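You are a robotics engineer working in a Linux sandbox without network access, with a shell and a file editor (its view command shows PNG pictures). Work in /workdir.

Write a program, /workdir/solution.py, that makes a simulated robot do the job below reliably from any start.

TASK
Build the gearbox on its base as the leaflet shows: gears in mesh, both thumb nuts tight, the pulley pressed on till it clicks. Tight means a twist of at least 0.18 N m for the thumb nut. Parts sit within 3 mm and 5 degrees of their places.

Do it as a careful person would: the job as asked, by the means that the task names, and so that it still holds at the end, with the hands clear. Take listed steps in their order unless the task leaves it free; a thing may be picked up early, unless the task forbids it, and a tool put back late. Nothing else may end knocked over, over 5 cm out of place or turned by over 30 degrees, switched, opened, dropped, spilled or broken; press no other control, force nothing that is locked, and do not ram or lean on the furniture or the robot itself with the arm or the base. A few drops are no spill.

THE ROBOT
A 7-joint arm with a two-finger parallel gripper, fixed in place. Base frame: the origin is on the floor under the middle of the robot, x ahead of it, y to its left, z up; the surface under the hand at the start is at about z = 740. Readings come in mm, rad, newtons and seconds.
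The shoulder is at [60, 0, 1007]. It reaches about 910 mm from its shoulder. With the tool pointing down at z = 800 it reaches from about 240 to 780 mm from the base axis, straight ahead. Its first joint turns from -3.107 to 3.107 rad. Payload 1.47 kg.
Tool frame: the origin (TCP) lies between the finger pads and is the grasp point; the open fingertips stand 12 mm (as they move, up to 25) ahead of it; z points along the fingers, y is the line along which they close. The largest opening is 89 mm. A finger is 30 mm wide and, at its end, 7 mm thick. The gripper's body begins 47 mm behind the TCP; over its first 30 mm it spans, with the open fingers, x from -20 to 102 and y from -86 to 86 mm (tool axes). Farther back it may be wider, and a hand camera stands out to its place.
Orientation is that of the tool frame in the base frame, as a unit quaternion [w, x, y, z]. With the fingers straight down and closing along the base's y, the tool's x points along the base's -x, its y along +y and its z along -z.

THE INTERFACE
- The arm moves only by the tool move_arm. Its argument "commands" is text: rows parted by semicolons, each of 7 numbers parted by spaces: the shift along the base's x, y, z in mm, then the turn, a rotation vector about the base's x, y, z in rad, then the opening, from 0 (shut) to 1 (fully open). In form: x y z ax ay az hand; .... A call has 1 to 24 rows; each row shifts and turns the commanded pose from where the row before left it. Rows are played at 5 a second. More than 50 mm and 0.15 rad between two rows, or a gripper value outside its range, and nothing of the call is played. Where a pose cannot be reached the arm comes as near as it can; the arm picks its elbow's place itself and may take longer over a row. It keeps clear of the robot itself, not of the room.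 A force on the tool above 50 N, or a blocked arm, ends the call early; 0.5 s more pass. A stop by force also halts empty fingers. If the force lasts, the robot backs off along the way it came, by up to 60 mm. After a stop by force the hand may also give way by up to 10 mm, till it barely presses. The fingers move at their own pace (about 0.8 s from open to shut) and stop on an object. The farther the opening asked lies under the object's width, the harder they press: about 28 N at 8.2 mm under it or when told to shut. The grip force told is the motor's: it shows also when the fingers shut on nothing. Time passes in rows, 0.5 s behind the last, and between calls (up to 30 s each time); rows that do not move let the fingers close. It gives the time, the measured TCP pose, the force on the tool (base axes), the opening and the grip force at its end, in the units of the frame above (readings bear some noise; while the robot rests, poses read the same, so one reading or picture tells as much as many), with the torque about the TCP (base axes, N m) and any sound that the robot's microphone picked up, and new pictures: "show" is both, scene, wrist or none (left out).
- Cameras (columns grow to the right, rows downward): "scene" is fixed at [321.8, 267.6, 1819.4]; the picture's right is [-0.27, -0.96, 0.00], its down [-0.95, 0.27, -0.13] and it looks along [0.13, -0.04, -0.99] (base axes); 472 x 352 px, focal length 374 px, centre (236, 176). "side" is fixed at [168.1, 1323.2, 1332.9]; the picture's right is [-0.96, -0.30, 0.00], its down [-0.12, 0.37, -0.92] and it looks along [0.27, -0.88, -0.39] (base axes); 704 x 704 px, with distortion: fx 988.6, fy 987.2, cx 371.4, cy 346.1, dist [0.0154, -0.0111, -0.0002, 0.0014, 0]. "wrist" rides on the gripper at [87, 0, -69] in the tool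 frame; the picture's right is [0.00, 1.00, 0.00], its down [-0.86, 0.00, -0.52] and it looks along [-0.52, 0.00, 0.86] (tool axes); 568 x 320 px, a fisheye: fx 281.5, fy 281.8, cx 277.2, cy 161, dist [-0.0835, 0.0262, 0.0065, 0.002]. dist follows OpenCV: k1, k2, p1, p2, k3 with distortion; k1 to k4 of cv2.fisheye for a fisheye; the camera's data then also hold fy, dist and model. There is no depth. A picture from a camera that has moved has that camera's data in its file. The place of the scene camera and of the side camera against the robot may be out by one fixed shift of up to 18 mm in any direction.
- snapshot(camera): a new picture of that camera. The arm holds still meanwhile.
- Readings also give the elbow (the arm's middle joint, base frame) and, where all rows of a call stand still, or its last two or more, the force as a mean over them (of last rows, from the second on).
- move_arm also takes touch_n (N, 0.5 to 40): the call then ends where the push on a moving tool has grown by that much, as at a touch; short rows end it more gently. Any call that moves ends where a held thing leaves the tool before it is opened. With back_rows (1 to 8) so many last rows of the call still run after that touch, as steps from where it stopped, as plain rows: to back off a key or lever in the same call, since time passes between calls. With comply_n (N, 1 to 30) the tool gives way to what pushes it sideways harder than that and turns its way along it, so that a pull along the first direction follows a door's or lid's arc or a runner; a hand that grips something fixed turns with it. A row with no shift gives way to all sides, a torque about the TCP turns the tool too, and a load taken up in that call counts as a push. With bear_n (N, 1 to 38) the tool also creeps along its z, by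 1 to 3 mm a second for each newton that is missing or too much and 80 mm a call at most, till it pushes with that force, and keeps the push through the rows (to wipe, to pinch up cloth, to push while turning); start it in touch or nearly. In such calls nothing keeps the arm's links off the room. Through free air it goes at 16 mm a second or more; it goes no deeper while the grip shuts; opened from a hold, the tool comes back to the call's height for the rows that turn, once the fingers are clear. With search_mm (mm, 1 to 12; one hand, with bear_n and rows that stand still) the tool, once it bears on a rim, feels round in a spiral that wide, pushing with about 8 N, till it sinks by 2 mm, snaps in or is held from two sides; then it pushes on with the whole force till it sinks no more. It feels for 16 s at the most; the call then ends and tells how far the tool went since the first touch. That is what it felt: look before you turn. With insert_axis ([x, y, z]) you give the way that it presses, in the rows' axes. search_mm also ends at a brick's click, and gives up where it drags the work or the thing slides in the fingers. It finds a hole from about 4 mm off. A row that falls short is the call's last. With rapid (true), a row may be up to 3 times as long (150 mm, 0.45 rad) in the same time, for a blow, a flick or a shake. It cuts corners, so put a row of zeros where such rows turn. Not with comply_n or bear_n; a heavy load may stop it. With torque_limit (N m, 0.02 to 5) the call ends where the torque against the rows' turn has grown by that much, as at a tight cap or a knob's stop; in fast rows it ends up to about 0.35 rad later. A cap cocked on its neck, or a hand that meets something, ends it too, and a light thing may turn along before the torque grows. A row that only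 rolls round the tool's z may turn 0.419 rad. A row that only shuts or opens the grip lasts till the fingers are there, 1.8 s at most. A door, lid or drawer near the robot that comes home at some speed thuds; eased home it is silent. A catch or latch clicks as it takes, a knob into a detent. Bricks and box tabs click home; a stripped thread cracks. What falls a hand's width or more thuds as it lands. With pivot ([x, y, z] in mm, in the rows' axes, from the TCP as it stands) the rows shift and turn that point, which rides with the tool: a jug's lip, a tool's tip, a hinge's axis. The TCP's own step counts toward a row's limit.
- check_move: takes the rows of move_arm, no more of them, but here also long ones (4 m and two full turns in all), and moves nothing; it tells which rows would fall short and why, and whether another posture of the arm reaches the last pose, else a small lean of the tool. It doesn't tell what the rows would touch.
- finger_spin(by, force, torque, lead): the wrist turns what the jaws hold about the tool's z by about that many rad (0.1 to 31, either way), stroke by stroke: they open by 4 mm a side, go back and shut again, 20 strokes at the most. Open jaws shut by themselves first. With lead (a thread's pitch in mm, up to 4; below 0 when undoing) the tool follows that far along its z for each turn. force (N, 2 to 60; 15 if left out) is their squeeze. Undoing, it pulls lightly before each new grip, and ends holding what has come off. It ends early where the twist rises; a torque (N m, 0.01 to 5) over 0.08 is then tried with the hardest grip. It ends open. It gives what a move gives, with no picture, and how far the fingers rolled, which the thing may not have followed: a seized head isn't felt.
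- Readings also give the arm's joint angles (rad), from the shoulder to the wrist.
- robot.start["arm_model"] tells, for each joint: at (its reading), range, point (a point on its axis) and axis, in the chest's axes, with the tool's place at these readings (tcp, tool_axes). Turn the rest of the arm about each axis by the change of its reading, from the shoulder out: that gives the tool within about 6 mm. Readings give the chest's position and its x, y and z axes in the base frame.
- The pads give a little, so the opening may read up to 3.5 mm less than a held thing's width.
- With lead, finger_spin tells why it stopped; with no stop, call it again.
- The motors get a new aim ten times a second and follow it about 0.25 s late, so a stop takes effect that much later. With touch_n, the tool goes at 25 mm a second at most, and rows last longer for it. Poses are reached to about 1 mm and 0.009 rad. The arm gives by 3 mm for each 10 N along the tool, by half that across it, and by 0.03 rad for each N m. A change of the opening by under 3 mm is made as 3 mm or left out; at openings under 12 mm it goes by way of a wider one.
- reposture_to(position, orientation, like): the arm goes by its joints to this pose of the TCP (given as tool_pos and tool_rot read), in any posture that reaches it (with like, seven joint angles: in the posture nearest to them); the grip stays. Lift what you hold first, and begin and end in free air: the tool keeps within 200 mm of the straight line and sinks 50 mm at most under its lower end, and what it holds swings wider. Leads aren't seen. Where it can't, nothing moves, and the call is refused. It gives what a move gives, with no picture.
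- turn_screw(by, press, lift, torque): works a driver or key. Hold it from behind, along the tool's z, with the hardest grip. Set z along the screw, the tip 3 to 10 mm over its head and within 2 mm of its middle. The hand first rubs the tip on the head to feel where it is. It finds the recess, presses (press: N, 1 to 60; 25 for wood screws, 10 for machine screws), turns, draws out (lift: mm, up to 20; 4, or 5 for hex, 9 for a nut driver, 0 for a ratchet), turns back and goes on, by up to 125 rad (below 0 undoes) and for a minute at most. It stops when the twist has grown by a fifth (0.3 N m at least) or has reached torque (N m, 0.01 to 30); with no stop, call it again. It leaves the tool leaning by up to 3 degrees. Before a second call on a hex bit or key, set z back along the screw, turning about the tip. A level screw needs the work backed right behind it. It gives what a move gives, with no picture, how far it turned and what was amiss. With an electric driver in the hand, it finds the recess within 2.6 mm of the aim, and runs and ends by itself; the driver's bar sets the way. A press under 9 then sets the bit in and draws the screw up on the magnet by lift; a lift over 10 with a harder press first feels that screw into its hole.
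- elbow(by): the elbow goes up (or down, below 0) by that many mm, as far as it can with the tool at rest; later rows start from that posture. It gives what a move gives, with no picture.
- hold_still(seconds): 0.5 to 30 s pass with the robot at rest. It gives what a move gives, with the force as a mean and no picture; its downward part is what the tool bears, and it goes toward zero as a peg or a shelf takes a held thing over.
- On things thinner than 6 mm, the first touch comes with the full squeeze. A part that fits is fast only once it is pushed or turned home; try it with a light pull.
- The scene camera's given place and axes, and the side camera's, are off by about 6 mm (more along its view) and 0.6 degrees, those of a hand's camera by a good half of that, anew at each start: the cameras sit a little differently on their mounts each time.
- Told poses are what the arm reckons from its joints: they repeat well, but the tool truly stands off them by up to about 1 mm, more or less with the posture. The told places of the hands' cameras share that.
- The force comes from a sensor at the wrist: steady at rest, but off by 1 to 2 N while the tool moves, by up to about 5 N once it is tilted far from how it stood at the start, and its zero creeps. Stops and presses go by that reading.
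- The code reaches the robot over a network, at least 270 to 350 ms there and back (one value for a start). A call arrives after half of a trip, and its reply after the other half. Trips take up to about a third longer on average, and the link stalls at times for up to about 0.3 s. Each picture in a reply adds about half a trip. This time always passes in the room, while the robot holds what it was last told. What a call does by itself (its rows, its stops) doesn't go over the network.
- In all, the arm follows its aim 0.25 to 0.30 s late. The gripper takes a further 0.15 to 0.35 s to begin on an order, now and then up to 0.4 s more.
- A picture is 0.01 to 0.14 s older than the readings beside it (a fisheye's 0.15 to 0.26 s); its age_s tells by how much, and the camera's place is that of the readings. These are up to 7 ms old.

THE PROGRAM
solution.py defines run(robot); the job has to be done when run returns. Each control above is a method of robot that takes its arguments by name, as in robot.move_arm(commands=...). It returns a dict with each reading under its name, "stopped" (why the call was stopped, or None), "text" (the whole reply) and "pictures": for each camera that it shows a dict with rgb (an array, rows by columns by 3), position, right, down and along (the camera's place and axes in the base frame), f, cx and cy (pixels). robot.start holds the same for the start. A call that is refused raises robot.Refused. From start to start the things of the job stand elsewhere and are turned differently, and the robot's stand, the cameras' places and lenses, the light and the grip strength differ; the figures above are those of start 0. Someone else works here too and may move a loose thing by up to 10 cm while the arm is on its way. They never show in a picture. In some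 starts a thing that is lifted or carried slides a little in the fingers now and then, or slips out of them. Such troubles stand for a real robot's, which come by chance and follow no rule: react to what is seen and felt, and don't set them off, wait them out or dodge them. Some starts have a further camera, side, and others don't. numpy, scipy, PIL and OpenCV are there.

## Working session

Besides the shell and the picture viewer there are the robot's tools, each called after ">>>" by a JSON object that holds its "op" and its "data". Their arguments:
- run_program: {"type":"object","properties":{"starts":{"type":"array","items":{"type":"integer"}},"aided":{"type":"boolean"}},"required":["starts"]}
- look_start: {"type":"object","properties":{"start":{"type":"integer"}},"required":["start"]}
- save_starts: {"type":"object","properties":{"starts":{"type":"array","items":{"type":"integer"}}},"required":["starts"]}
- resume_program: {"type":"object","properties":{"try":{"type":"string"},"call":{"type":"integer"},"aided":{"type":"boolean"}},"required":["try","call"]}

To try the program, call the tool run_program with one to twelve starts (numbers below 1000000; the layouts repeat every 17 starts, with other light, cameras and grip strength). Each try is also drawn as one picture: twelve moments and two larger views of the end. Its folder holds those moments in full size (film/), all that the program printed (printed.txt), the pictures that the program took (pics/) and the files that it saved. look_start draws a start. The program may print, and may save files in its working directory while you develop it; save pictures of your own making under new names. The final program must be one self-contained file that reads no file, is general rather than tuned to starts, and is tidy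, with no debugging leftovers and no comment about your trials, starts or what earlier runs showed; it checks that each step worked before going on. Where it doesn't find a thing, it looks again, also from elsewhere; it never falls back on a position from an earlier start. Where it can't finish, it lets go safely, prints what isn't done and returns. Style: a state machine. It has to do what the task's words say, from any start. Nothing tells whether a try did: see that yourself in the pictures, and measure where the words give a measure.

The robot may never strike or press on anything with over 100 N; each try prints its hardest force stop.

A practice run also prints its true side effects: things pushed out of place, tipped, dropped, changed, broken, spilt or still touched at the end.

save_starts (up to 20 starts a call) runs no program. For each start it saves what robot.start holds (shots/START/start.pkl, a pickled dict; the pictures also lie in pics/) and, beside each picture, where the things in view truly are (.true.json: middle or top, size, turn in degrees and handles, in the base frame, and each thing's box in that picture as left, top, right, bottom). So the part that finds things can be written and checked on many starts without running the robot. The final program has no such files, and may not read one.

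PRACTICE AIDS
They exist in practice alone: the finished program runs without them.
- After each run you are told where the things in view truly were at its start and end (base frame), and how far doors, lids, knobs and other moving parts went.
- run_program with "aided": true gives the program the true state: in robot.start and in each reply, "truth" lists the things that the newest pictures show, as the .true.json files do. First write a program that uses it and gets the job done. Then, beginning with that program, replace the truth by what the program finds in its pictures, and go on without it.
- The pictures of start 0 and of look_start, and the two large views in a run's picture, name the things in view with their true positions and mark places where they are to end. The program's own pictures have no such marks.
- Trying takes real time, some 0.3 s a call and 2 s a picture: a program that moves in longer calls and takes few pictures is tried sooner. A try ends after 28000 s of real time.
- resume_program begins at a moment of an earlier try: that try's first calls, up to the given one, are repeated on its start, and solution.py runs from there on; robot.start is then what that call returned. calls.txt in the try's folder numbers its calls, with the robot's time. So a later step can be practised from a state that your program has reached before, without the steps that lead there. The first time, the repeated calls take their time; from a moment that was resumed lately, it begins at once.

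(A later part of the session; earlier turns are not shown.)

```bash
cd /workdir && cat src/p3_vision.py
```

```text
# ---------------------------------------------------------------- colours and maps

WOOD = vec(220, 200, 150)


def wood_colour(views):
    """How the bench looks to this camera in this light."""
    pixels = np.vstack([v.smooth[v.free][::7] for v in views]) + 6
    red, blue = np.log(pixels[:, 0] / pixels[:, 1]), np.log(pixels[:, 2] / pixels[:, 1])
    woody = (abs(red - 0.08) < 0.11) & (abs(blue + 0.27) < 0.15) & (pixels[:, 1] > np.median(pixels[:, 1]))
    return np.median(pixels[woody], 0) - 6 if woody.any() else WOOD


def patches_of(mask):
    return cv2.findContours(mask.astype(np.uint8), cv2.RETR_EXTERNAL, cv2.CHAIN_APPROX_SIMPLE)[0]


def filled(mask, convex):
    """The mask without specks and with its small patches made solid."""
    mask = cv2.morphologyEx(cv2.medianBlur(mask.astype(np.uint8), 3), cv2.MORPH_CLOSE, disc(2))
    for patch in patches_of(mask):
        hull = cv2.convexHull(patch)
        if cv2.contourArea(hull) < 6000:
            cv2.drawContours(mask, [hull if convex else patch], 0, 1, cv2.FILLED)
    return mask > 0


def name_colours(view, wood):
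    """Gives the view one mask for each colour of the kit."""
    r, g, b = np.moveaxis(view.smooth * (WOOD / wood).astype(np.float32) + 6, -1, 0)
    warm, yellow, value = np.log(r / g), np.log(g / b), np.maximum(np.maximum(r, g), b)
    bench = (abs(warm - 0.3 * yellow) < 0.07) & (abs(yellow - 0.28) < 0.17)
    board = (abs(warm - 0.26) < 0.09) & (abs(yellow - 0.08 - 1.3 * warm) < 0.1)
    level = np.r_[value[bench & view.free & (value > 70)], 1.45 * value[board & view.free & (value > 70)], 220]
    value = value / np.median(level)
    neutral = (abs(warm) < 0.065) & (abs(yellow - 0.03) < 0.13)
    masks = {
        "red": (warm > 0.22) & (warm > 1.5 * yellow + 0.06) & (value > 0.12),
        "orange": (warm > 0.35) & (yellow > 0.75 * warm) & (yellow < 2.7 * warm) & (value > np.where(warm > 0.7, 0.3, 0.6)),
        "gold": ((yellow > 2.1 * warm + 0.3) | ((yellow > 1) & (yellow > 2 * warm))) & (warm > -0.1) & (warm < 0.75) & (value > 0.25),
        "green": (warm < -0.12) & (yellow > 0.25) & (value > 0.1),
        "blue": (warm < -0.25) & (yellow < -0.12) & (value > 0.15),
        "white": neutral & (value > 0.55),
        "steel": (abs(warm - 0.02) < 0.085) & (abs(yellow - 0.03) < 0.13) & (value > 0.3),
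        "black": ((value < 0.3) & (abs(warm - 0.2) < 0.35)) | (neutral & (value < 0.6)),
    }
    view.colours = {name: filled(mask & view.free, name in ("red", "green", "gold")) for name, mask in masks.items()}
    view.unexplained = {name: mask.copy() for name, mask in view.colours.items()}
    view.colours.update(bench=bench & (value > 0.35), board=board & (value > 0.3), teal=(warm < -0.2) & (abs(yellow) < 0.25))
    return view


class Map:
    """A level grid of square cells around a centre; layers over it are indexed by x, then y."""

    def __init__(self, centre, half_x, half_y, cell):
        self.cell, self.corner = cell, vec(centre[0] - half_x, centre[1] - half_y)
        xs, ys = np.arange(0, 2 * half_x + 1, cell), np.arange(0, 2 * half_y + 1, cell)
        self.shape, self.xy = (len(xs), len(ys)), grid(xs, ys) + self.corner

    def at(self, z):
        return np.c_[self.xy, np.broadcast_to(z, len(self.xy))]

    def share(self, views, colour, z):
        """For each cell, were it at height z, the share of the views that show it in this colour."""
        cells = self.at(z)
        votes, total = np.zeros((2, len(cells)))
        for view in views:
            pixels = view.project(cells)
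            weight = view.lookup(view.free, pixels) * (250 / norm(cells - view.camera.p)) ** 4
            votes += weight * view.lookup(view.colours[colour], pixels)
            total += weight
        return (votes / (total + 1e-6)).reshape(self.shape).astype(np.float32)

    def read(self, layer, points):
        index = np.clip(np.round((points[..., :2] - self.corner) / self.cell).astype(int), 0, np.array(self.shape) - 1)
        return layer[index[..., 0], index[..., 1]]

    def cover(self, layer, points, value):
        """Sets the cells under the convex hull of the points."""
        index = np.round((points[:, :2] - self.corner) / self.cell * 16).astype(np.int32)
        cv2.fillConvexPoly(layer, cv2.convexHull(index[:, ::-1].copy()), float(value), shift=4)

    def match(self, patches, yaws, z):
        """The pose at which the patches (layer, x0, x1, y0, y1) stand out most from their rims, and by how much."""
        half = int(max(norm(vec(*patch[2::2])) for patch in patches) / self.cell) + 10
        cells = grid(*[np.arange(-half, half + 1) * self.cell] * 2, [0])
        best, best_contrast = None, -math.inf
        for yaw in yaws:
            x, y, _ = (cells @ rot(UP * yaw)).T.reshape(3, 2 * half + 1, -1)
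            contrast = 0
            for layer, x0, x1, y0, y1 in patches:
                beyond = np.max([x0 - x, x - x1, y0 - y, y - y1], 0)
                inside = np.clip(0.5 - beyond / self.cell, 0, 1)
                rim = (beyond < 15) - inside
                contrast += cv2.filter2D(layer, -1, inside / inside.sum() - rim / rim.sum()) / len(patches)
            if contrast.max() > best_contrast:
                best, best_contrast = Frame(vec(*self.xy[contrast.argmax()], z), rot(UP * yaw)), contrast.max()
        return best, best_contrast


# ---------------------------------------------------------------- finding the base and calibrating

SLIDING = freedoms([5 * X, 5 * Y], [0.1 * UP])
RISING = freedoms([5 * UP])
TUMBLING = freedoms([5 * X, 5 * Y, 5 * UP], [0.5 * X, 0.5 * Y, 0.5 * UP])


def find_base(views):
    """The rough pose of the blue deck that has a yellow label beside it, if the views show it."""
    area, z = Map(views[0].camera.p, 330, 450, 3.0), TABLE_Z + BASE_HEIGHT
    patches = [(area.share(views, "blue", z), -28, 28, -93, 93), (area.share(views, "gold", z - 12), -44, -30, -100, 100)]
    pose, contrast = area.match(patches, np.arange(0, 360, 3) * DEG, z)
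    label = pose.out(grid((-41, -37, -33), np.arange(-90, 91, 5), [0]))
    return pose if contrast > 0.35 and area.read(patches[1][0], label).mean() > 0.25 else None


def calibrate(views, base):
    """Fits the bare base's pose and the camera's seat on the hand to pictures from several sides."""
    mount = NOMINAL_MOUNT
    for blur in (14, 12, 10, 8, 6, 5, 4, 3, 2, 1.5, 1, 0.8, 0.8):
        rows, offsets, weights = [np.zeros((1, 12))], [0.0], [0.0]
        for view in views:
            view.camera = view.tool @ mount
            points, tangents = visible_outline(Gearbox(), base, view)
            if len(points):
                sensitivity, offset, weight = match_edges(view, points, tangents, blur)
                rows.append(np.hstack([sensitivity, np.cross(points - base.p, sensitivity), -sensitivity @ view.tool.R,
                                       -np.cross(points - view.camera.p, sensitivity) @ view.tool.R]))
                offsets.append(offset)
                weights.append(weight)
        rows, offsets, weights = np.vstack(rows), np.hstack(offsets), np.hstack(weights)
        damping = np.diag(vec(1, 1, 10, 1e6, 1e6, 1e3, 1, 1, 1, 1e6, 1e6, 1e6) * (blur ** 2 if blur > 2 else 0.001))
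        step = np.linalg.solve(rows.T * weights @ rows + damping, rows.T @ (weights * offsets))
        base, mount = base.moved(step[:3], step[3:6]), mount.moved(step[6:9], step[9:])
    return base, mount, weights.mean()


# ---------------------------------------------------------------- finding loose parts

SURE, PROBABLE, LIKELY, FAINT = 0.56, 0.45, 0.36, 0.25
LEVELS = TABLE_Z + vec(0, BOARD_HEIGHT, BASE_HEIGHT)
FROM_NEAR, FROM_AFAR = (2.2, 1.5, 1.5, 1, 0.8, 0.8), (6, 5, 4, 3, 2.2, 1.5, 1, 0.8, 0.8)


def nearest_views(views, point, count):
    return sorted(views, key=lambda view: norm(view.camera.p - point))[:count]


def best_views(views, point):
    return nearest_views([view for view in views if view.sees(point)], point, 4)


def explain(views, solids, colour, small=False):
    """Takes a known thing out of the search for parts of any colour that it could be mistaken for."""
    neutral = ["white", "steel", "black"]
    alike = [colour] if colour == "blue" else neutral if colour in neutral else neutral + ["red", "orange", "gold", colour]
    for view in views:
        elsewhere = view.beside(solids, grow=3)
        for name in set(alike) - ({DOUBLE_GEAR.colour, OUTPUT_GEAR.colour} if small else set()):
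            view.unexplained[name] &= elsewhere


class Volume:
    """The space over an area's clear cells, with the pixel that each view shows each of its cells in."""
    levels = TABLE_Z + np.arange(4, 112, 4)

    def __init__(self, views, area, clear):
        self.area, self.sights = area, []
        for view in views:
            near = np.flatnonzero(clear & (norm(area.xy - view.camera.p[:2]) < 1.15 * (view.camera.p[2] - TABLE_Z) + 30))
            numbers = np.arange(view.free.size, dtype=np.int32).reshape(view.size) * view.free
            pixels = [view.lookup(numbers, view.project(area.at(z)[near])) for z in self.levels]
            self.sights.append((view, near, np.array(pixels)))

    def spots(self, colour, size, greatest):
        """Places where the views agree on an unexplained patch of this colour and size, clearest first."""
        total, count = np.zeros((2, len(self.levels), len(self.area.xy)), np.float32)
        for view, near, pixels in self.sights:
            mask, scale = view.unexplained[colour], view.focal[0] / (view.camera.p[2] - TABLE_Z)
            _, labels, stats, _ = cv2.connectedComponentsWithStats(mask.view(np.uint8))
            small = mask & (stats[:, cv2.CC_STAT_AREA] < greatest * scale ** 2)[labels]
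            patch = cv2.GaussianBlur(small.astype(np.float32), (0, 0), 0.3 * size * scale)
            around = cv2.blur(mask.astype(np.float32), (2 * int(1.5 * max(size, 12) * scale) + 1,) * 2)
            total[:, near] += np.sqrt(np.maximum(patch - 0.8 * around, 0)).ravel()[pixels] * (pixels > 0)
            count[:, near] += pixels > 0
        agreed = total / (np.maximum(count, 2) + 0.6)
        strength = agreed.max(0).reshape(self.area.shape)
        peaks = np.flatnonzero((strength >= cv2.dilate(strength, disc(0.6 * max(size, 12) / self.area.cell))) & (strength > 0.18))
        return [vec(*self.area.xy[i], self.levels[agreed[:, i].argmax()]) for i in sorted(peaks, key=lambda i: -strength.flat[i])]


def colour_match(kind, pose, views):
    """How well the part's colour fills its silhouette without spilling over it, from 0 to 1."""
    inside = area = spilt = 0
    for view in views:
        body = view.silhouette([pose.out(solid) for solid in kind.paint])
        near, far = (cv2.dilate(body.view(np.uint8), np.ones((width, width), np.uint8)) for width in (5, 13))
        body &= view.free & ~view.silhouette([pose.out(solid) for solid in kind.unpainted])
        inside += np.count_nonzero(body & view.colours[kind.colour])
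        spilt += np.count_nonzero((far > near) & view.unexplained[kind.colour])
        area += np.count_nonzero(body)
    expected = 0.85 if kind.colour != "steel" else 0.15 if abs(pose.axis[2]) > 0.7 else 0.5
    return min(1.0, inside / (expected * area + spilt + 1))


def mirrors_bench(kind, axis):
    """Lying steel mirrors the bench at its flanks: it shows no outline, only a pale stripe along its back."""
    return kind.colour == "steel" and abs(axis[2]) < 0.6


def gleam(kind, pose, views):
    """How well the views agree with the pale stripe of a lying steel part, up to 1."""
    radius = max(kind.bands, key=lambda band: band.high - band.low).radius
    along, across = np.arange(-9, kind.height + 9.1, 1.5)[:, None], np.linspace(-1.5, 1.5, 11) * radius
    stripe = np.clip(0.5 + np.minimum(along, kind.height - along) / 3, 0, 1) * np.exp(-(across / (0.52 * radius)) ** 2)
    total, count = 0.0, 0.1
    for view in views:
        eye, sky = unit(np.array([pose.into(view.camera.p), pose.R[2]]) * (1, 1, 0))
        patch = 0.8 * radius * unit(eye + sky) + along[..., None] * UP + across[:, None] * vec(-eye[1], eye[0], 0)
        pixels = view.project(pose.out(patch))
        seen = view.lookup(view.free, pixels)
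        if (share := seen.mean()) > 0.4:
            red, _, blue = view.sample(pixels)[seen].T
            pale = np.minimum(red, blue) / (np.maximum(red, blue) + 30)
            expected, found = (unit(values - values.mean()) for values in (stripe[seen], np.maximum(pale, np.median(pale))))
            total, count = total + share * expected @ found, count + share
    return total / count


def collar_mark(kind, pose, views):
    """How sharply the views change along a lying shaft where its collar should be."""
    lines = pose.out(grid((-2, 0, 2), (-2, 0, 2), np.arange(kind.collar.low - 5, kind.collar.high + 5))).reshape(9, -1, 3)
    return sum(norm(np.diff(view.sample(view.project(lines)), axis=1)).mean(0).max() for view in views if view.sees(lines).all())


def fit_gleam(kind, pose, views, freedom):
    """Moves a lying steel part onto its stripe, with its collar at the right end."""
    def moved(amount):
        return pose.moved(*np.split(freedom @ amount, 2), pose.out(kind.middle))

    size = freedom.shape[1]
    fit = minimize(lambda amount: 0.002 * amount @ amount - gleam(kind, moved(amount), views), np.zeros(size), method="Nelder-Mead",
                   options=dict(initial_simplex=0.3 * np.eye(size + 1, size, -1), xatol=0.02, fatol=1e-3, maxfev=250))
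    ways = [moved(fit.x)] + [upended(kind, moved(fit.x))] * (not kind.either_way)
    return max(ways, key=lambda way: collar_mark(kind, way, views)), max(-fit.fun, 0) ** 3


def fit_part(kind, pose, views, freedom, blurs=FROM_NEAR):
    """The part fitted from a first guess, scored by its shape and its colour."""
    pose, shape = fit_gleam(kind, pose, views, freedom) if mirrors_bench(kind, pose.axis) else fit_pose(kind, pose, views, freedom, blurs)
    part = Part(kind, upended(kind, pose) if kind.either_way and pose.axis[2] < 0 else pose)
    sunk = part.skin[:, 2].min() < TABLE_Z - 4
    part.score = shape / kind.clarity * (0.3 + 0.7 * colour_match(kind, pose, views)) / (1 + sunk)
    return part


def upended(kind, pose):
    return pose @ Frame(UP * kind.height, rot(Y * math.pi))


def best_of(parts):
    return max(filter(None, parts), key=lambda part: part.score, default=None)


def is_slender(kind):
    return kind.height > 3 * kind.radius


def resting_pose(kind, spot, tilt, bearing):
    """The pose of a part with its middle over the spot and its lowest point level with it."""
    R = rot(UP * bearing) @ rot(Y * tilt)
    return Frame(spot - (R @ kind.middle) * (1, 1, 0) - UP * (kind.skin @ R[2]).min(), R)


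def refine(kind, pose, views, blurs=FROM_NEAR):
    """The part fitted freely, or standing or lying on a level surface if that fits about as well."""
    free = fit_part(kind, pose, views, TUMBLING, blurs)
    lying = free.pose.tilt > 1 and (len(kind.bands) == 1 or kind.is_shaft)
    if lying or free.pose.tilt > 2:
        flat = resting_pose(kind, free.centre * (1, 1, 0), kind.lying_tilt if lying else math.pi, bearing_of(free.pose.axis))
    else:
        flat = Frame(free.pose.out(UP * kind.height) * (1, 1, 0))
    gaps = abs(LEVELS + flat.out(kind.middle)[2] - free.centre[2])
    misfit = max(abs(free.pose.tilt - flat.tilt) / (20 * DEG), gaps.min() / 5)
    if kind is PLATE or misfit > 1:
        return free
    square = fit_part(kind, flat.moved(UP * LEVELS[gaps.argmin()]), views, SLIDING)
    enough = (0.95 if lying and kind.is_shaft else 0.74 + 0.14 * misfit) * free.score
    return Part(kind, square.pose, max(square.score, free.score)) if square.score > enough else free


def fit_resting(kind, spot, views, levels, axes, tries):
    """The best fit of a part that rests with one of these axes at one of these levels and has its colour at the spot."""
    guesses = []
    for axis, level in itertools.product(axes, levels):
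        R = swing(UP, axis)
        heights = (kind.skin - kind.heart) @ R[2]
        if level - 10 < spot[2] < level + np.ptp(heights) + 14:
            z = level - heights.min()
            evenly_coloured = is_slender(kind) and not kind.unpainted
            place = spot if evenly_coloured and axis[2] > 0.7 else np.mean([v.on_level(v.project(spot), z) for v in views], 0)
            along = 30 if evenly_coloured and axis[2] < 0.7 else 12
            shifts = grid(np.arange(-along, along + 1, 1.5), np.arange(-12, 13, 1.5), [0]) @ rot(-UP * bearing_of(axis))
            pose = Frame(vec(*place[:2], z) - R @ kind.heart, R)
            if mirrors_bench(kind, axis):
                slid = [pose.moved(axis * shift) for shift in (-14, 0, 14)]
                guesses.append(max(((pose, gleam(kind, pose, views[:2])) for pose in slid), key=lambda guess: guess[1]))
            else:
                guesses.append(sweep(kind, pose, views, shifts))
    guesses = sorted(guesses, key=lambda guess: -guess[1])[:12 * tries]
    guesses = sorted(guesses, key=lambda guess: -guess[1] * (0.3 + colour_match(kind, guess[0], views)) ** 2)[:tries]
    return best_of(refine(kind, pose, views) for pose, _ in guesses)


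def fit_upright(kind, spot, views, levels):
    return fit_resting(kind, spot, views, levels, [UP], 2)


def fit_any_way(kind, spot, views, levels):
    """The best fit at any slant; a poor one that has drawn away from the spot is tried again from there."""
    tilts = vec(14, 27, 40, 54, 68, 80, 90, 100, 112) if is_slender(kind) else vec(20, 40, 60, 75, 90, 105, 120, 150)
    axes = [-UP] + [math.sin(tilt) * compass(turn) + math.cos(tilt) * UP for tilt in tilts * DEG
                    for turn in np.linspace(0, 2 * math.pi, max(12, round(36 * math.sin(tilt) * is_slender(kind))), endpoint=False)]
    axes = [axis for axis in axes if axis[2] > -0.01 or not kind.either_way]
    fit = best_of([fit_upright(kind, spot, views, levels), fit_resting(kind, spot, views, levels, axes, 10)])
    if fit and FAINT < fit.score < PROBABLE and norm(fit.pose.out(kind.heart) - spot) > 6:
        return best_of([fit, fit_resting(kind, fit.pose.out(kind.heart), views, levels, axes, 10)])
    return fit


def find_again(part, views):
    """The part as new views show it, or None if it is no longer about where it was."""
    kind, spot, levels = part.kind, part.pose.out(part.kind.heart), np.r_[LEVELS, part.skin[:, 2].min()]
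    fit = refine(kind, part.pose, views)
    for search in (fit_upright, fit_any_way) if kind is not PLATE else ():
        if fit.score < SURE or fit.pose.tilt > 0.01:
            fit = best_of([fit, search(kind, spot, views, levels)])
    return fit if fit.score > min(LIKELY, 0.9 * part.score) else None


def find_plate(views, area):
    """The best fit of the plate to the blue that is not yet explained."""
    for view in views:
        view.colours["spare blue"] = view.unexplained["blue"]
    fits = []
    for z in TABLE_Z + vec(3, 21):
        pose, contrast = area.match([(area.share(views, "spare blue", z + 5), -28, 28, -93, 93)], np.arange(-90, 90, 3) * DEG, z)
        if contrast > 0.3:
            near = nearest_views(views, pose.p, 4)
            fits.append(fit_part(PLATE, pose, near, TUMBLING * (1, 1, 1, 0.1, 0.1, 0.2), FROM_AFAR))
    return best_of(fits)


def find_parts(views, area, clear, wanted, known, hints, levels_at, least_score):
    """Looks for the wanted kinds of part over the area's clear cells; the hints are likely places for shafts."""
    wanted, found = list(wanted), []
    volume = Volume(views, area, clear)

    def accept(fits, least):
        for part in sorted(filter(None, fits), key=lambda fit: -fit.score):
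            rivals = found + [p for p in known if p.kind.colour == part.kind.colour and p.kind.is_shaft == part.kind.is_shaft]
            if part.kind in wanted and part.score > least and not any(part.contains(p.centre) or p.contains(part.centre) for p in rivals):
                wanted.remove(part.kind)
                found.append(part)
                explain(views, part.solids, part.kind.colour)

    def spots_for(kind):
        size, greatest = kind.paint_radius * (0.9 if kind.colour == "steel" else 1.8), 1500 + 6 * kind.radius * max(kind.radius, kind.height)
        return [spot for spot in volume.spots(kind.colour, size, greatest)
                if spot[2] < max(levels_at(spot)) + max(kind.height, 2 * kind.radius)][:wanted.count(kind) + 9]

    def fits_at(spots, kind, fit, enough):
        good = []
        for spot in spots:
            near = best_views(views, spot)
            if len(near) > 1 and len(good) < enough and not any(p.contains(spot) for p in good + found):
                if part := fit(kind, spot, near, levels_at(spot)):
                    good += [part] * bool(part.score > PROBABLE)
                    yield part

    if PLATE in wanted:
        accept([find_plate(views, area)], LIKELY)
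    for colour in ("orange", "red", "green", "gold", "white", "black", "steel"):
        fits = []
        for kind in [kind for kind in dict.fromkeys(wanted) if kind.colour == colour]:
            ends = volume.spots("black", 2 * kind.bore, 1500)[:8] if kind is STANDOFF else []
            fits += fits_at([hint + kind.heart for hint in hints if is_slender(kind)] + spots_for(kind) + ends, kind, fit_upright, math.inf)
        accept(fits, SURE)
        for kind in [kind for kind in dict.fromkeys(wanted) if kind.colour == colour]:
            unsure = [p.pose.out(kind.heart) for p in sorted(fits, key=lambda p: -p.score) if p.kind is kind and p.score > LIKELY]
            fits += fits_at(unsure + spots_for(kind), kind, fit_any_way, wanted.count(kind))
        accept(fits, least_score)
    return found


def tooth_phase(band, pose, views):
    """The compass direction of one of an upright gear's teeth."""
    angles = np.arange(band.teeth * 16) * 2 * math.pi / (band.teeth * 16)
    wave = 0
    for view in views:
        radii = vec(band.root - 1.5, band.root + 1.5, band.root + 2.3, band.root + 3.1)
        pixels = view.project(pose.out(UP * band.high) + radii[:, None, None] * compass(angles))
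        colours = view.sample(pixels)
        likeness = -norm(colours[1:] - colours[0]).mean(0).reshape(band.teeth, -1)
        likeness = (likeness - likeness.mean(1, keepdims=True)) / (likeness.std(1, keepdims=True) + 8)
        seen = view.lookup(view.free, pixels).all(0).reshape(band.teeth, -1).all(1)
        wave += np.sum(likeness[seen] * np.exp(1j * band.teeth * angles[:16]))
    return np.angle(wave) / band.teeth
```

```bash
cd /workdir && cat src/p4_bench.py src/p5_arm.py src/p6_plan.py
```

```text
# ---------------------------------------------------------------- what is known of the bench

class Terrain:
    """The height of everything on the bench, also grown sideways by several margins."""

    def __init__(self, area, ground, solids):
        self.area, self.heights = area, np.full(area.shape, TABLE_Z, np.float32)
        for solid in sorted(solids, key=lambda points: points[:, 2].max()):
            area.cover(self.heights, solid, solid[:, 2].max())
        self.heights = np.maximum(self.heights, ground)
        self.grown = {}

    def gaps(self, points, margin):
        """How far each point is above the highest thing within `margin` of it."""
        if margin not in self.grown:
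            self.grown[margin] = cv2.dilate(self.heights, disc(margin))
        return points[..., 2] - self.area.read(self.grown[margin], points)


class Bench:
    """The gearbox, the loose parts and the things that the hand has to keep off."""

    def __init__(self, base):
        self.base, self.gearbox = base, Gearbox()
        self.loose = []
        self.area = Map(base.p, 420, 700, 1.0)
        self.ground = np.full(self.area.shape, TABLE_Z, np.float32)
        self.boards, self.hints, self.cloths, self.leaflet = [], [], [], None

    @property
    def built(self):
        return [Part(part.kind, self.base @ part.pose) for part in self.gearbox.parts]

    def terrain(self, without=None):
        solids = self.boards + self.cloths + [self.base.out(solid) for solid in self.gearbox.solids]
        return Terrain(self.area, self.ground, solids + [s for part in self.loose if part is not without for s in part.solids])

    def over_base(self, points, margin):
        return np.any(np.all(abs(self.base.into(points))[..., :2] < vec(28, 93) + margin, -1))

    def levels_at(self, spot):
        """The heights that a part may rest at: the gearbox has ledges all the way up."""
        return np.r_[LEVELS, self.base.p[2] + np.arange(9, 82, 9)] if self.over_base(spot, 25) else LEVELS

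    def is_covered(self, part):
        top = part.skin[:, 2].max()
        return any(np.any((norm((other.skin - part.centre)[:, :2]) < min(part.kind.radius, 28)) & (other.skin[:, 2] > top - 2))
                   for other in self.loose if other is not part and other.centre[2] > part.centre[2])

    def in_front_of(self, part, view):
        """The parts that stand on the line of sight to this one."""
        sight = part.centre + np.outer(np.arange(10, 100, 3), unit(view.camera.p - part.centre))
        return [other for other in self.loose + self.built if other is not part and norm(other.skin[:, None] - sight).min() < 5]

    def roomy_spots(self, terrain):
        """Two spots of bare bench amid the kit that have much room around them."""
        amid = np.zeros(self.area.shape, np.uint8)
        self.area.cover(amid, np.vstack(self.boards + [part.skin for part in self.loose] + [self.base.out(circle(110, 0)[0])]), 1)
        room = amid * cv2.distanceTransform((terrain.heights < TABLE_Z + 1).view(np.uint8), cv2.DIST_L2, 3)
        cells = grid(np.arange(-200, 151, 10), np.arange(-400, 401, 10), [0]) + (*self.base.p[:2], TABLE_Z)
        merit = np.minimum(self.area.read(room, cells), 70) - 0.1 * norm(cells - self.base.out((-60, 0, 0)))
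        first = cells[merit.argmax()]
        return first, cells[np.argmax(merit - 100 * (norm(cells - first) < 60))]

    def chart(self, views):
        """Finds the boards, the leaflet and the cloths in views of the whole bench."""
        self.chart_boards(views)
        self.chart_leaflet(views)
        area = Map(self.base.p, 420, 700, 4.0)
        cloth = area.share(views, "red", TABLE_Z) + area.share(views, "teal", TABLE_Z) > 0.4
        cloth = cv2.morphologyEx(cloth.astype(np.uint8), cv2.MORPH_CLOSE, disc(2))
        self.cloths = [np.vstack([np.c_[patch[:, 0, ::-1] * area.cell + area.corner, np.full(len(patch), TABLE_Z + z)] for z in (0, 40)])
                       for patch in patches_of(cv2.dilate(cv2.erode(cloth, disc(7)), disc(9)))]

    def chart_leaflet(self, views):
        """The leaflet stands behind the base and leans back."""
        area = Map(self.base.p + 200 * X, 200, 400, 4.0)
        paper = area.share(views, "steel", TABLE_Z) - area.share(views, "bench", TABLE_Z)
        pose, contrast = area.match([(paper, 0, 60, -210, 210)], np.arange(-30, 30, 1.0) * DEG, TABLE_Z)
        if contrast > 0.25:
            self.leaflet = pose
            x, y, _ = pose.into(self.area.at(TABLE_Z)).T
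            self.ground.flat = TABLE_Z + np.clip(math.tan(LEAFLET_SLOPE + DEG) * (x + 12), 0, 285) * (abs(y) < 222)

    def chart_boards(self, views):
        self.boards, self.hints = [], []
        area = Map(self.base.p, 250, 560, 4.0)
        brown, brown_higher = (area.share(views, "board", TABLE_Z + z) - area.share(views, "bench", TABLE_Z + z) for z in (BOARD_HEIGHT, 23))
        for _ in range(2):
            pose, contrast = area.match([(brown, -120, 120, -100, 100)], np.arange(-45, 45, 2) * DEG, TABLE_Z + BOARD_HEIGHT)
            if contrast < 0.6:
                return
            near, shifts = nearest_views(views, pose.p, 6), grid(np.arange(-40, 41, 2), np.arange(-40, 41, 2), [0])
            pose, _ = max((sweep(BOARD, pose.moved(turn=UP * turn * DEG), near, shifts) for turn in range(-5, 6)), key=lambda fit: fit[1])
            pose, _ = fit_pose(BOARD, pose, near, SLIDING)
            area.cover(brown, pose.out(BOARD.slab * 1.1), -1)
            racked = area.read(brown_higher, pose.out(grid((85, 99), np.arange(-80, 81, 5), [0]))).mean() < 0.1
            self.boards += [pose.out(solid) for solid in [BOARD.slab] + (BOARD.rack if racked else BOARD.rails)]
            for peg, place in () if racked else BOARD.pegs:
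                found, _ = sweep(peg, pose @ place, best_views(views, pose.out(place.p)), shifts[norm(shifts) < 25] / 2)
                self.boards += Part(peg, found).solids
            self.hints += list(pose.out(BOARD.rack_holes if racked else BOARD.standoff_pegs))

    def explain_known(self, views, parts):
        for solid, colour in self.gearbox.coloured:
            explain(views, [self.base.out(solid)], colour)
        for part in parts + self.built:
            explain(views, part.solids, part.kind.colour, small=part.kind.radius < 20)
        explain(views, [pose.out(hole) for pose in [self.base] + [p.pose for p in parts if p.kind is PLATE] for hole in HOLES], "black")
        explain(views, self.cloths, "green")
        if self.leaflet:
            tiles = grid(np.arange(0, 300, 50), np.arange(-212, 212, 53), [0])
            explain(views, [self.leaflet.out((tile + grid((0, 50), (0, 53), [0])) @ rot(Y * LEAFLET_SLOPE)) for tile in tiles], "green")

    def hide_lookalikes(self, views, kinds):
        """Blanks out the known things that could pass for a shaft or a standoff, if one of these is looked for."""
        if any(map(is_slender, kinds)):
            known = [solid for part in self.built + self.loose if part.kind is BEARING or is_slender(part.kind) for solid in part.solids]
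            for view in views:
                view.hide(known + [self.base.out(stud) for stud in self.gearbox.studs], grow=2)

    def missing(self, kinds):
        return list((Counter(kinds) - Counter(part.kind for part in self.loose)).elements())

    def take_stock(self, views, kinds, centre, half_x, half_y, least):
        """Checks the loose parts around the centre and looks for those of `kinds` that are missing."""
        for part in [part for part in self.loose if np.all(abs(part.centre - centre)[:2] < (half_x - 15, half_y - 15))]:
            if refine(part.kind, part.pose, best_views(views, part.centre)).score < max(LIKELY, 0.7 * part.score):
                self.loose.remove(part)
        self.explain_known(views, self.loose)
        self.hide_lookalikes(views, self.missing(kinds))
        area, hints = Map(centre, half_x, half_y, 3.0), [hint for hint in self.hints if not any(part.contains(hint) for part in self.loose)]
        clear = self.area.read(self.ground, area.xy) < TABLE_Z + 20
        self.loose += find_parts(views, area, clear, self.missing(kinds), self.built + self.loose, hints, self.levels_at, least)


# ---------------------------------------------------------------- moving the arm

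SHOULDER = vec(60, 0, 1007)
UPPER_ARM, FOREARM, FOREARM_KINK = 297.7, 351.2, 12.75 * DEG
WRIST_OFFSET, TOOL_LENGTH = 76.0, 247.0


class Dropped(Exception):
    """The part has left the fingers."""


class Bumped(Exception):
    """The arm was stopped where the way should have been free."""


def azimuth(point):
    return bearing_of(point - SHOULDER)


def heading_of(pose):
    """The tool's heading, counted so that the last joint stays away from its ends."""
    outward = azimuth(pose.p)
    return outward + wrap(bearing_of(swing(pose.axis, -UP) @ pose.R[:, 0]) - outward)


def wrist_posture(p, R):
    """For tool poses and a raised elbow: the wrist's place from the shoulder and its three angles."""
    x, y, z = np.moveaxis(R, -1, 0)
    flange = p - TOOL_LENGTH * z - SHOULDER
    forearm = unit(flange * (1, 1, 0))
    for _ in range(6):
        offset = unit(forearm - z * dot(forearm, z)[..., None])
        wrist = flange - WRIST_OFFSET * offset
        span, outward = norm(wrist)[..., None], unit(wrist * (1, 1, 0))
        fold = np.arccos(np.clip((FOREARM ** 2 + span ** 2 - UPPER_ARM ** 2) / (2 * FOREARM * span), -1, 1))
        slope = np.arcsin(wrist[..., 2:] / span) - fold - FOREARM_KINK
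        forearm = np.cos(slope) * outward + np.sin(slope) * UP
    side = np.cross(UP, outward)
    return (wrist, np.arctan2(dot(z, side), dot(z, np.cross(side, forearm))), np.arccos(np.clip(dot(forearm, z), -1, 1)),
            np.arctan2(-dot(offset, y), dot(offset, x)))


def strain(p, R):
    """How awkward tool poses are: 0 when easy, infinite when out of reach or near a flip of the wrist."""
    wrist, twist, bend, roll = wrist_posture(p, R)
    excess = np.maximum([(norm(wrist) - 605) / 27, (280 - norm(wrist)) / 55, (abs(twist) / DEG - 50) / 35,
                         (42 - bend / DEG) / 18, (abs(roll) / DEG - 110) / 44], 0)
    return np.where(excess.max(0) < 1, vec(1, 1, 1, 1, 1.6) @ excess ** 2, math.inf)


class Arm:
    """Turns goal poses into rows, and keeps track of the pose that the motors were last told."""

    def __init__(self, robot):
        self.robot, self.mount = robot, NOMINAL_MOUNT
        self.load_width, self.sounds = None, []
        self.adopt(robot.start)

    def note(self, reply):
        self.reply = reply
        self.pose = Frame(vec(*reply["tool_pos"]), Rotation.from_quat(np.roll(reply["tool_rot"], -1)).as_matrix())
        self.opening = float(reply["opening"])
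        self.force, self.twist = vec(*reply["contact_force"]), reply["torque"][2]
        self.sounds += [reply["heard"]] if reply.get("heard") else []

    def adopt(self, reply):
        """Takes over from wherever one of the robot's own motions has left the arm."""
        self.note(reply)
        self.aim, self.grip, self.heading = self.pose, self.opening, azimuth(self.pose.p) - reply["joint angles"][6]
        self.resync()

    def view(self):
        reply = self.reply if self.reply.get("pictures") else self.robot.snapshot(camera="wrist")
        picture = reply["pictures"]["wrist"]
        axes = Rotation.from_matrix(np.column_stack([picture[k] for k in ("right", "down", "along")])).as_matrix()
        return View(picture, Frame(self.pose.p, axes @ NOMINAL_MOUNT.R.T), self.opening, self.mount)

    def path(self, goals, step=40.0):
        """Poses, with their headings, at most one row apart from the aim through the goals."""
        poses = [(self.aim, self.heading)]
        for goal in goals:
            start, heading = poses[-1]
            a = np.r_[start.p, rotvec(swing(-UP, start.axis)), heading]
            b = np.r_[goal.p, rotvec(swing(-UP, goal.axis)), heading_of(goal)]
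            count = max(1, math.ceil(norm((b - a)[:3]) / step), math.ceil((norm((b - a)[3:6]) + abs(b - a)[6]) / 0.14))
            for x in np.linspace(a, b, count + 1)[1:]:
                poses.append((Frame(x[:3], rot(x[3:6]) @ tool_axes(x[6])), x[6]))
        return poses

    def rows(self, poses):
        grip = float(np.clip(self.grip / FULL_OPENING, 0, 1))
        return "; ".join(" ".join(f"{v:.5f}" for v in (*(b.p - a.p), *rotvec(b.R @ a.R.T), grip))
                         for (a, _), (b, _) in zip(poses, poses[1:]))

    def move(self, *goals, grip=None, step=40.0, rest=0, look=False, **options):
        """Goes through the goals; with a force option, tells whether it got to the end without a stop."""
        self.grip = self.grip if grip is None else grip
        poses = self.path(goals, step)
        poses += poses[-1:] * max(rest, 2 * look, not goals)
        for first in range(0, len(poses) - 1, 24):
            leg = poses[first:first + 25]
            show = "wrist" if look and first + 25 >= len(poses) else "none"
            self.note(self.robot.move_arm(commands=self.rows(leg), show=show, **options))
            self.aim, self.heading = leg[-1]
            shortfall = norm(self.pose.p - self.aim.p)
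            stopped = self.reply["stopped"] or shortfall > 20
            if stopped or norm(self.force) < 4:
                self.resync(1.0 if stopped or shortfall > 2 else 0.3)
            if self.load_width and self.opening < self.load_width - 3:
                raise Dropped
            if "left the tool" in str(stopped) and not self.load_width and len(goals) <= 1:
                return self.move(*goals, step=step, rest=rest, look=look, **options)
            if stopped and not options:
                raise Bumped
            if stopped:
                return False
        return True

    def resync(self, gain=1.0):
        self.aim = self.aim.moved(gain * (self.pose.p - self.aim.p), gain * rotvec(self.pose.R @ self.aim.R.T))
        self.heading += wrap(heading_of(self.aim) - self.heading)

    def is_twisted(self, leeway=0.0):
        joints = self.reply["joint angles"]
        return abs(joints[2]) > 0.7 + leeway or abs(joints[4]) > 1.6 + leeway or joints[5] < 0

    def straighten(self):
        """Brings the elbow up and the wrist to its plain posture; the tool has to be high in free air."""
        with contextlib.suppress(self.robot.Refused):
            self.adopt(self.robot.elbow(by=300))
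            if self.is_twisted():
                wrist, *angles = wrist_posture(self.pose.p, self.pose.R)
                like = [azimuth(wrist + SHOULDER), 0.0, 0.0, 1.5, *map(float, angles)]
                self.adopt(self.robot.reposture_to(position=list(self.reply["tool_pos"]), orientation=list(self.reply["tool_rot"]), like=like))
                self.adopt(self.robot.elbow(by=300))


# ---------------------------------------------------------------- planning grips and ways

VIEW_HEIGHT = 235.0
SPINS = np.array([rot(UP * angle * DEG) for angle in range(0, 360, 10)])
PICK_ROOMS = ((5.0, 5, 0.0), (3.0, 3, 0.8), (2.0, 1, 3.0))  # play inside the fingers, margin around them, cost
PLACE_ROOMS = ((4.0, 4, 0.0), (2.5, 2, 0.8))
GRAZE = 2.7  # for a part that has fallen over, the fingertips may give up their clearance over the bench


def box_skin(box, spacing):
    points = grid(*(np.linspace(low, high, 1 + math.ceil((high - low) / s)) for low, high, s in zip(*box, spacing)))
    return points[np.any((points == box[0]) | (points == box[1]), 1)]


BODY = np.vstack([box_skin(box, (13, 13, 25)) for box in (
    ((-25, -52, -83), (25, 52, -47)), ((-37, -52, -152), (37, 52, -83)), ((-55, -18, -119), (-37, 18, -83)),
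    ((75, -13, -100), (108, 13, -68)), ((37, -6, -122), (75, 6, -92)))]
    + [circle(radius, z, spacing=14)[0] for radius, z in ((53, -175), (60, -200), (75, -230), (75, -260), (75, -290))])


@lru_cache(maxsize=64)
def finger_points(opening):
    boxes = finger_boxes(opening)
    points = np.vstack([box_skin(box, (5.4, 7, 10)) for box in boxes[:2]] + [box_skin(box, (10, 9, 16)) for box in boxes[2:]])
    return np.vstack([points, points * (1, -1, 1)])


def carried(points, p, R):
    return p[..., None, :] + points @ np.swapaxes(R, -1, -2)


def headroom(terrain, p, R, opening, margin):
    """How far tool poses could sink before the hand comes too close to something."""
    fingers, body = carried(finger_points(opening), p, R), carried(BODY, p, R)
    return np.minimum(terrain.gaps(fingers, margin).min(-1) - 1.2, terrain.gaps(body, 8).min(-1) - 4)


@dataclass(eq=False)
class Grip:
    """A way to hold a part: its pose in the tool frame and its width between the pads."""
    held: Frame
    width: float
    cost: float = 0.0


@dataclass(eq=False)
class Goal:
    """A pose that a part has or is to have; the hand may be kept up to `drop` above it."""
    pose: Frame
    easy_tilt: float
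    rooms: tuple = PLACE_ROOMS
    cost: float = 0.0
    drop: float = 0.0
    final: bool = False
    snags: tuple = ()  # tool poses that have failed

    @cached_property
    def spins(self):
        """The pose's axes at all turns about the part's own axis, beginning with its y axis level."""
        return rot(UP * bearing_of(self.pose.axis)) @ rot(Y * self.pose.tilt) @ SPINS

    def tilt_cost(self, tilt):
        return tilt / self.easy_tilt * (0.4 + 0.8 * tilt / self.easy_tilt)


@dataclass(eq=False)
class Reach:
    """A tool pose that has a gripped part at a goal, and the opening that there is room for."""
    goal: Goal
    tool: Frame
    opening: float
    drop: float
    cost: float


def contact(band, held, width):
    """The points, 0.5 mm apart, where a band's axis runs between the pads well clear of their edges."""
    line = held.out(grid((-2, 2), [0], np.arange(band.low + 0.25, band.high, 0.5))).reshape(2, -1, 3)
    return line.mean(0)[np.all((abs(line[..., 0]) < 15) & (abs(tip_reach(width) - 18 - line[..., 2]) < 18), 0)]


@lru_cache(maxsize=None)
def grips_for(kind):
    """The firm grips on a part's bands, with the fingers at any slant to its axis, and from end to end."""
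    grips = {}
    slants = [sign * s * DEG for s in (0, 10, 20, 30, 45, 60, 75, 90, 105, 120, 135, 150, 165, 180) for sign in (1, -1)]
    for band in (b for b in kind.bands if b.high - b.low >= 6):
        width, length = 2 * band.radius, band.high - band.low
        wider = kind.skin[(norm(kind.skin[:, :2]) > band.radius + 0.3) & (kind is not PLATE)]
        anchors = np.linspace(band.low + 3, band.high - 3, math.ceil(length / 7))
        for slant, anchor, x, depth in itertools.product(slants, anchors, (0, -6, 6, -11, 11, -14, 14), (1.5, 3, 4.5, 6, 9)):
            R = rot(Y * (math.pi + slant))
            held = Frame(vec(x, 0, tip_reach(width) - depth) - anchor * R[:, 2], R)
            line, others = contact(band, held, width), held.out(wider)
            fouled = np.any((abs(others[:, 1]) > band.radius) & (abs(others[:, 0]) < 17.5) & (others[:, 2] < tip_reach(width) + 1.2))
            if len(line) >= 7 and not fouled and held.out(kind.skin)[:, 2].min() > -30:
                cost = 16 / min(len(line), 44) + 0.7 * (line[:, 0].mean() / 10) ** 2 + 0.3 / (tip_reach(width) - line[:, 2].min())
                grips[(round(slant / DEG) % 360, *np.round(held.p))] = Grip(held, width, cost)
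    if kind is PLATE:
        return [Grip(grip.held @ Frame(ORIGIN, across), grip.width, grip.cost) for grip in grips.values() for across in SPINS[9::18]]
    endwise = (Frame(vec(x, kind.height / 2, tip_reach(kind.height) - 2.5), rot(X * math.pi / 2)) for x in (0, -10, 10, -14, 14))
    return list(grips.values()) + [Grip(held, kind.height, 4 + (held.p[0] / 14) ** 8) for held in endwise]


def best_reach(kind, grip, goal, terrain, limit=math.inf):
    """The cheapest turn about the part's axis that has the hand clear of everything; None if over the limit."""
    R = (goal.pose.R[None] if kind is PLATE else goal.spins) @ grip.held.R.T
    p = goal.pose.p - R @ grip.held.p
    tilt, roll = np.arccos(np.clip(-R[:, 2, 2], -1, 1)), np.arcsin(np.clip(R[:, 2, 1], -1, 1))
    cost = goal.cost + np.where(tilt < 70 * DEG, goal.tilt_cost(tilt) + (roll / 0.45) ** 2, math.inf) + 0.02 * (1 - R[:, 1, 0])
    if goal.final:
        cost += 0.6 * (R[:, :, 1] @ goal.pose.R[:, 1]) ** 2
    for snag in goal.snags:
        cost += 2.5 * np.exp(-(norm(p - snag.p) / 30) ** 2 - (norm(np.cross(R[:, :, 1], snag.R[:, 1])) / 0.35) ** 2
                             - (norm(R[:, :, 2] - snag.axis) / 0.7) ** 2)
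    if cost.min() < limit:
        cost += strain(p, R)
        if goal.rooms is PICK_ROOMS:
            cost += 4 * (terrain.gaps(carried(finger_points(round(grip.width)), p, R), 2).min(-1) < -1)
    best = None
    for play, margin, squeeze in goal.rooms:
        turns = np.flatnonzero(cost + squeeze < limit)
        if len(turns):
            opening = min(grip.width + 2 * play, FULL_OPENING)
            spare = headroom(terrain, p[turns] + R[turns, :, 2] * max(0, tip_reach(grip.width) - tip_reach(opening)), R[turns], opening, margin)
            drop = np.maximum(-spare, 0)
            tightness = 0.2 * np.sqrt(np.maximum(1.5 - spare, 0)) + 0.25 * np.clip(1 - spare / 14, 0, 1) + 0.7 * np.minimum(drop, 2 + drop / 5) * (not goal.final)
            total = np.where(drop <= goal.drop, cost[turns] + squeeze + tightness, math.inf)
            i = total.argmin()
            if total[i] < limit:
                best, limit = Reach(goal, Frame(p[turns[i]], R[turns[i]]), opening, drop[i], total[i]), total[i]
    return best


def best_place(kind, grip, goals, terrain, limit=math.inf):
    best = None
    for goal in goals:
        if least_cost(grip, goal) < limit:
            best = best_reach(kind, grip, goal, terrain, limit) or best
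            limit = best.cost if best else limit
    return best


def least_cost(grip, goal):
    return goal.cost + goal.tilt_cost(abs(goal.pose.tilt + grip.held.tilt - math.pi))


@dataclass(eq=False)
class Plan:
    part: Part
    grip: Grip
    pick: Reach
    place: Reach
    cost: float


def plan_transfer(part, goals, terrain, snags):
    """The cheapest way to pick the part up and bring it to one of the goals, or None."""
    start = Goal(part.pose, 35 * DEG, PICK_ROOMS, drop=GRAZE * (part.pose.tilt > 1), snags=snags)
    best, limit = None, 45.0
    ranked = [(grip.cost + least_cost(grip, start), min(least_cost(grip, goal) for goal in goals), grip) for grip in grips_for(part.kind)]
    for before, after, grip in sorted(ranked, key=lambda entry: entry[0] + entry[1]):
        if before + after > limit - 0.05:
            break
        pick = best_reach(part.kind, grip, start, terrain, limit - grip.cost - after)
        place = pick and best_place(part.kind, grip, goals, terrain, limit - grip.cost - pick.cost)
        if place:
            limit = grip.cost + pick.cost + place.cost
            best = Plan(part, grip, pick, place, limit)
    return best


def raising_cost(part, terrain):
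    """How awkward a lying shaft will be to take with the hand leaning so far that it can then be stood up."""
    R = np.array([tool_axes(bearing_of(-part.pose.axis), pitch * DEG) for pitch in (34, 49)])
    p = part.centre + 10 * UP + 15 * part.pose.axis - 23 * R[:, :, 2]
    return np.minimum(strain(p, R) + 3 * (headroom(terrain, p, R, 18, 5) < 0), 3).sum()


def resting_goals(kind, spots, terrain):
    """Poses in which to leave a part at these spots for a better grip: the nearer to upright the better."""
    toppling = math.atan2(kind.bands[0].radius, kind.middle[2])
    ways = [(0.0, 5.0, 0.0)] * (toppling > 0.2)  # tilt, cost, drop
    if kind is not PLATE:
        ways += [(min(0.55 * toppling, 0.5), 5.5, 0.0), (75 * DEG, 10.0, 14.0)] * (toppling > 0.5)
        ways += [(kind.lying_tilt, 11.0, 1.5 * GRAZE if is_slender(kind) else 14.0), (math.pi, 30.0, GRAZE)]
    goals = []
    for spot, (tilt, cost, drop) in itertools.product(spots, ways):
        for bearing in azimuth(spot) + vec(0, 45, -45, 82, -82, 135, -135, 180) * DEG if tilt % math.pi else [0]:
            pose = resting_pose(kind, spot, tilt, bearing)
            later = raising_cost(Part(kind, pose), terrain) if kind.is_shaft and tilt < math.pi else 0
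            goals += [Goal(way, 45 * DEG, cost=cost + later, drop=drop) for way in both_ways(kind, pose)]
    return goals


def both_ways(kind, pose):
    return [pose, upended(kind, pose)] if kind.either_way and kind is not PLATE and pose.tilt < 1.5 else [pose]


def viewpoint(terrain, spot, heading):
    """A tool pose close to this heading with the camera over the spot, or as near to it as there is room."""
    options = grid(np.arange(0, 301, 30), np.arange(-180, 180, 15) * DEG, vec(20, 35) * DEG)
    R = np.array([tool_axes(heading + turn, pitch) for _, turn, pitch in options])
    p = vec(*spot[:2], TABLE_Z + VIEW_HEIGHT) + np.outer(options[:, 0], unit(vec(480 - spot[0], -spot[1], 0))) - R @ NOMINAL_MOUNT.p
    cost = abs(options) @ (1 / 25, 1, 2) + strain(p, R) + 100 * (headroom(terrain, p, R, FULL_OPENING, 8) < 8)
    return Frame(p[cost.argmin()], R[cost.argmin()])


def way_over(terrain, arm, goal, cloud, floor):
    """Poses that take these points of the tool frame straight up, over everything and down to the goal."""
    level = [pose for pose, _ in arm.path([Frame(vec(*goal.p[:2], arm.aim.p[2]), goal.R)], 30)]
    points = np.array([pose.out(cloud) for pose in level])
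    rise = np.maximum(15 - terrain.gaps(points, 20), floor - points[..., 2]).max(1)
    rise = np.maximum.reduce([rise, np.r_[0, rise[:-1]], np.r_[rise[1:], goal.p[2] - arm.aim.p[2]]])
    rise = np.minimum(np.maximum.accumulate(rise), np.maximum.accumulate(rise[::-1])[::-1])
    way = [pose.moved(UP * up) for pose, up in zip(level, rise)]
    return way[:1] * int(rise[0] > 5) + way + way[-1:] * int(way[-1].p[2] > goal.p[2] + 5) + [goal]
```

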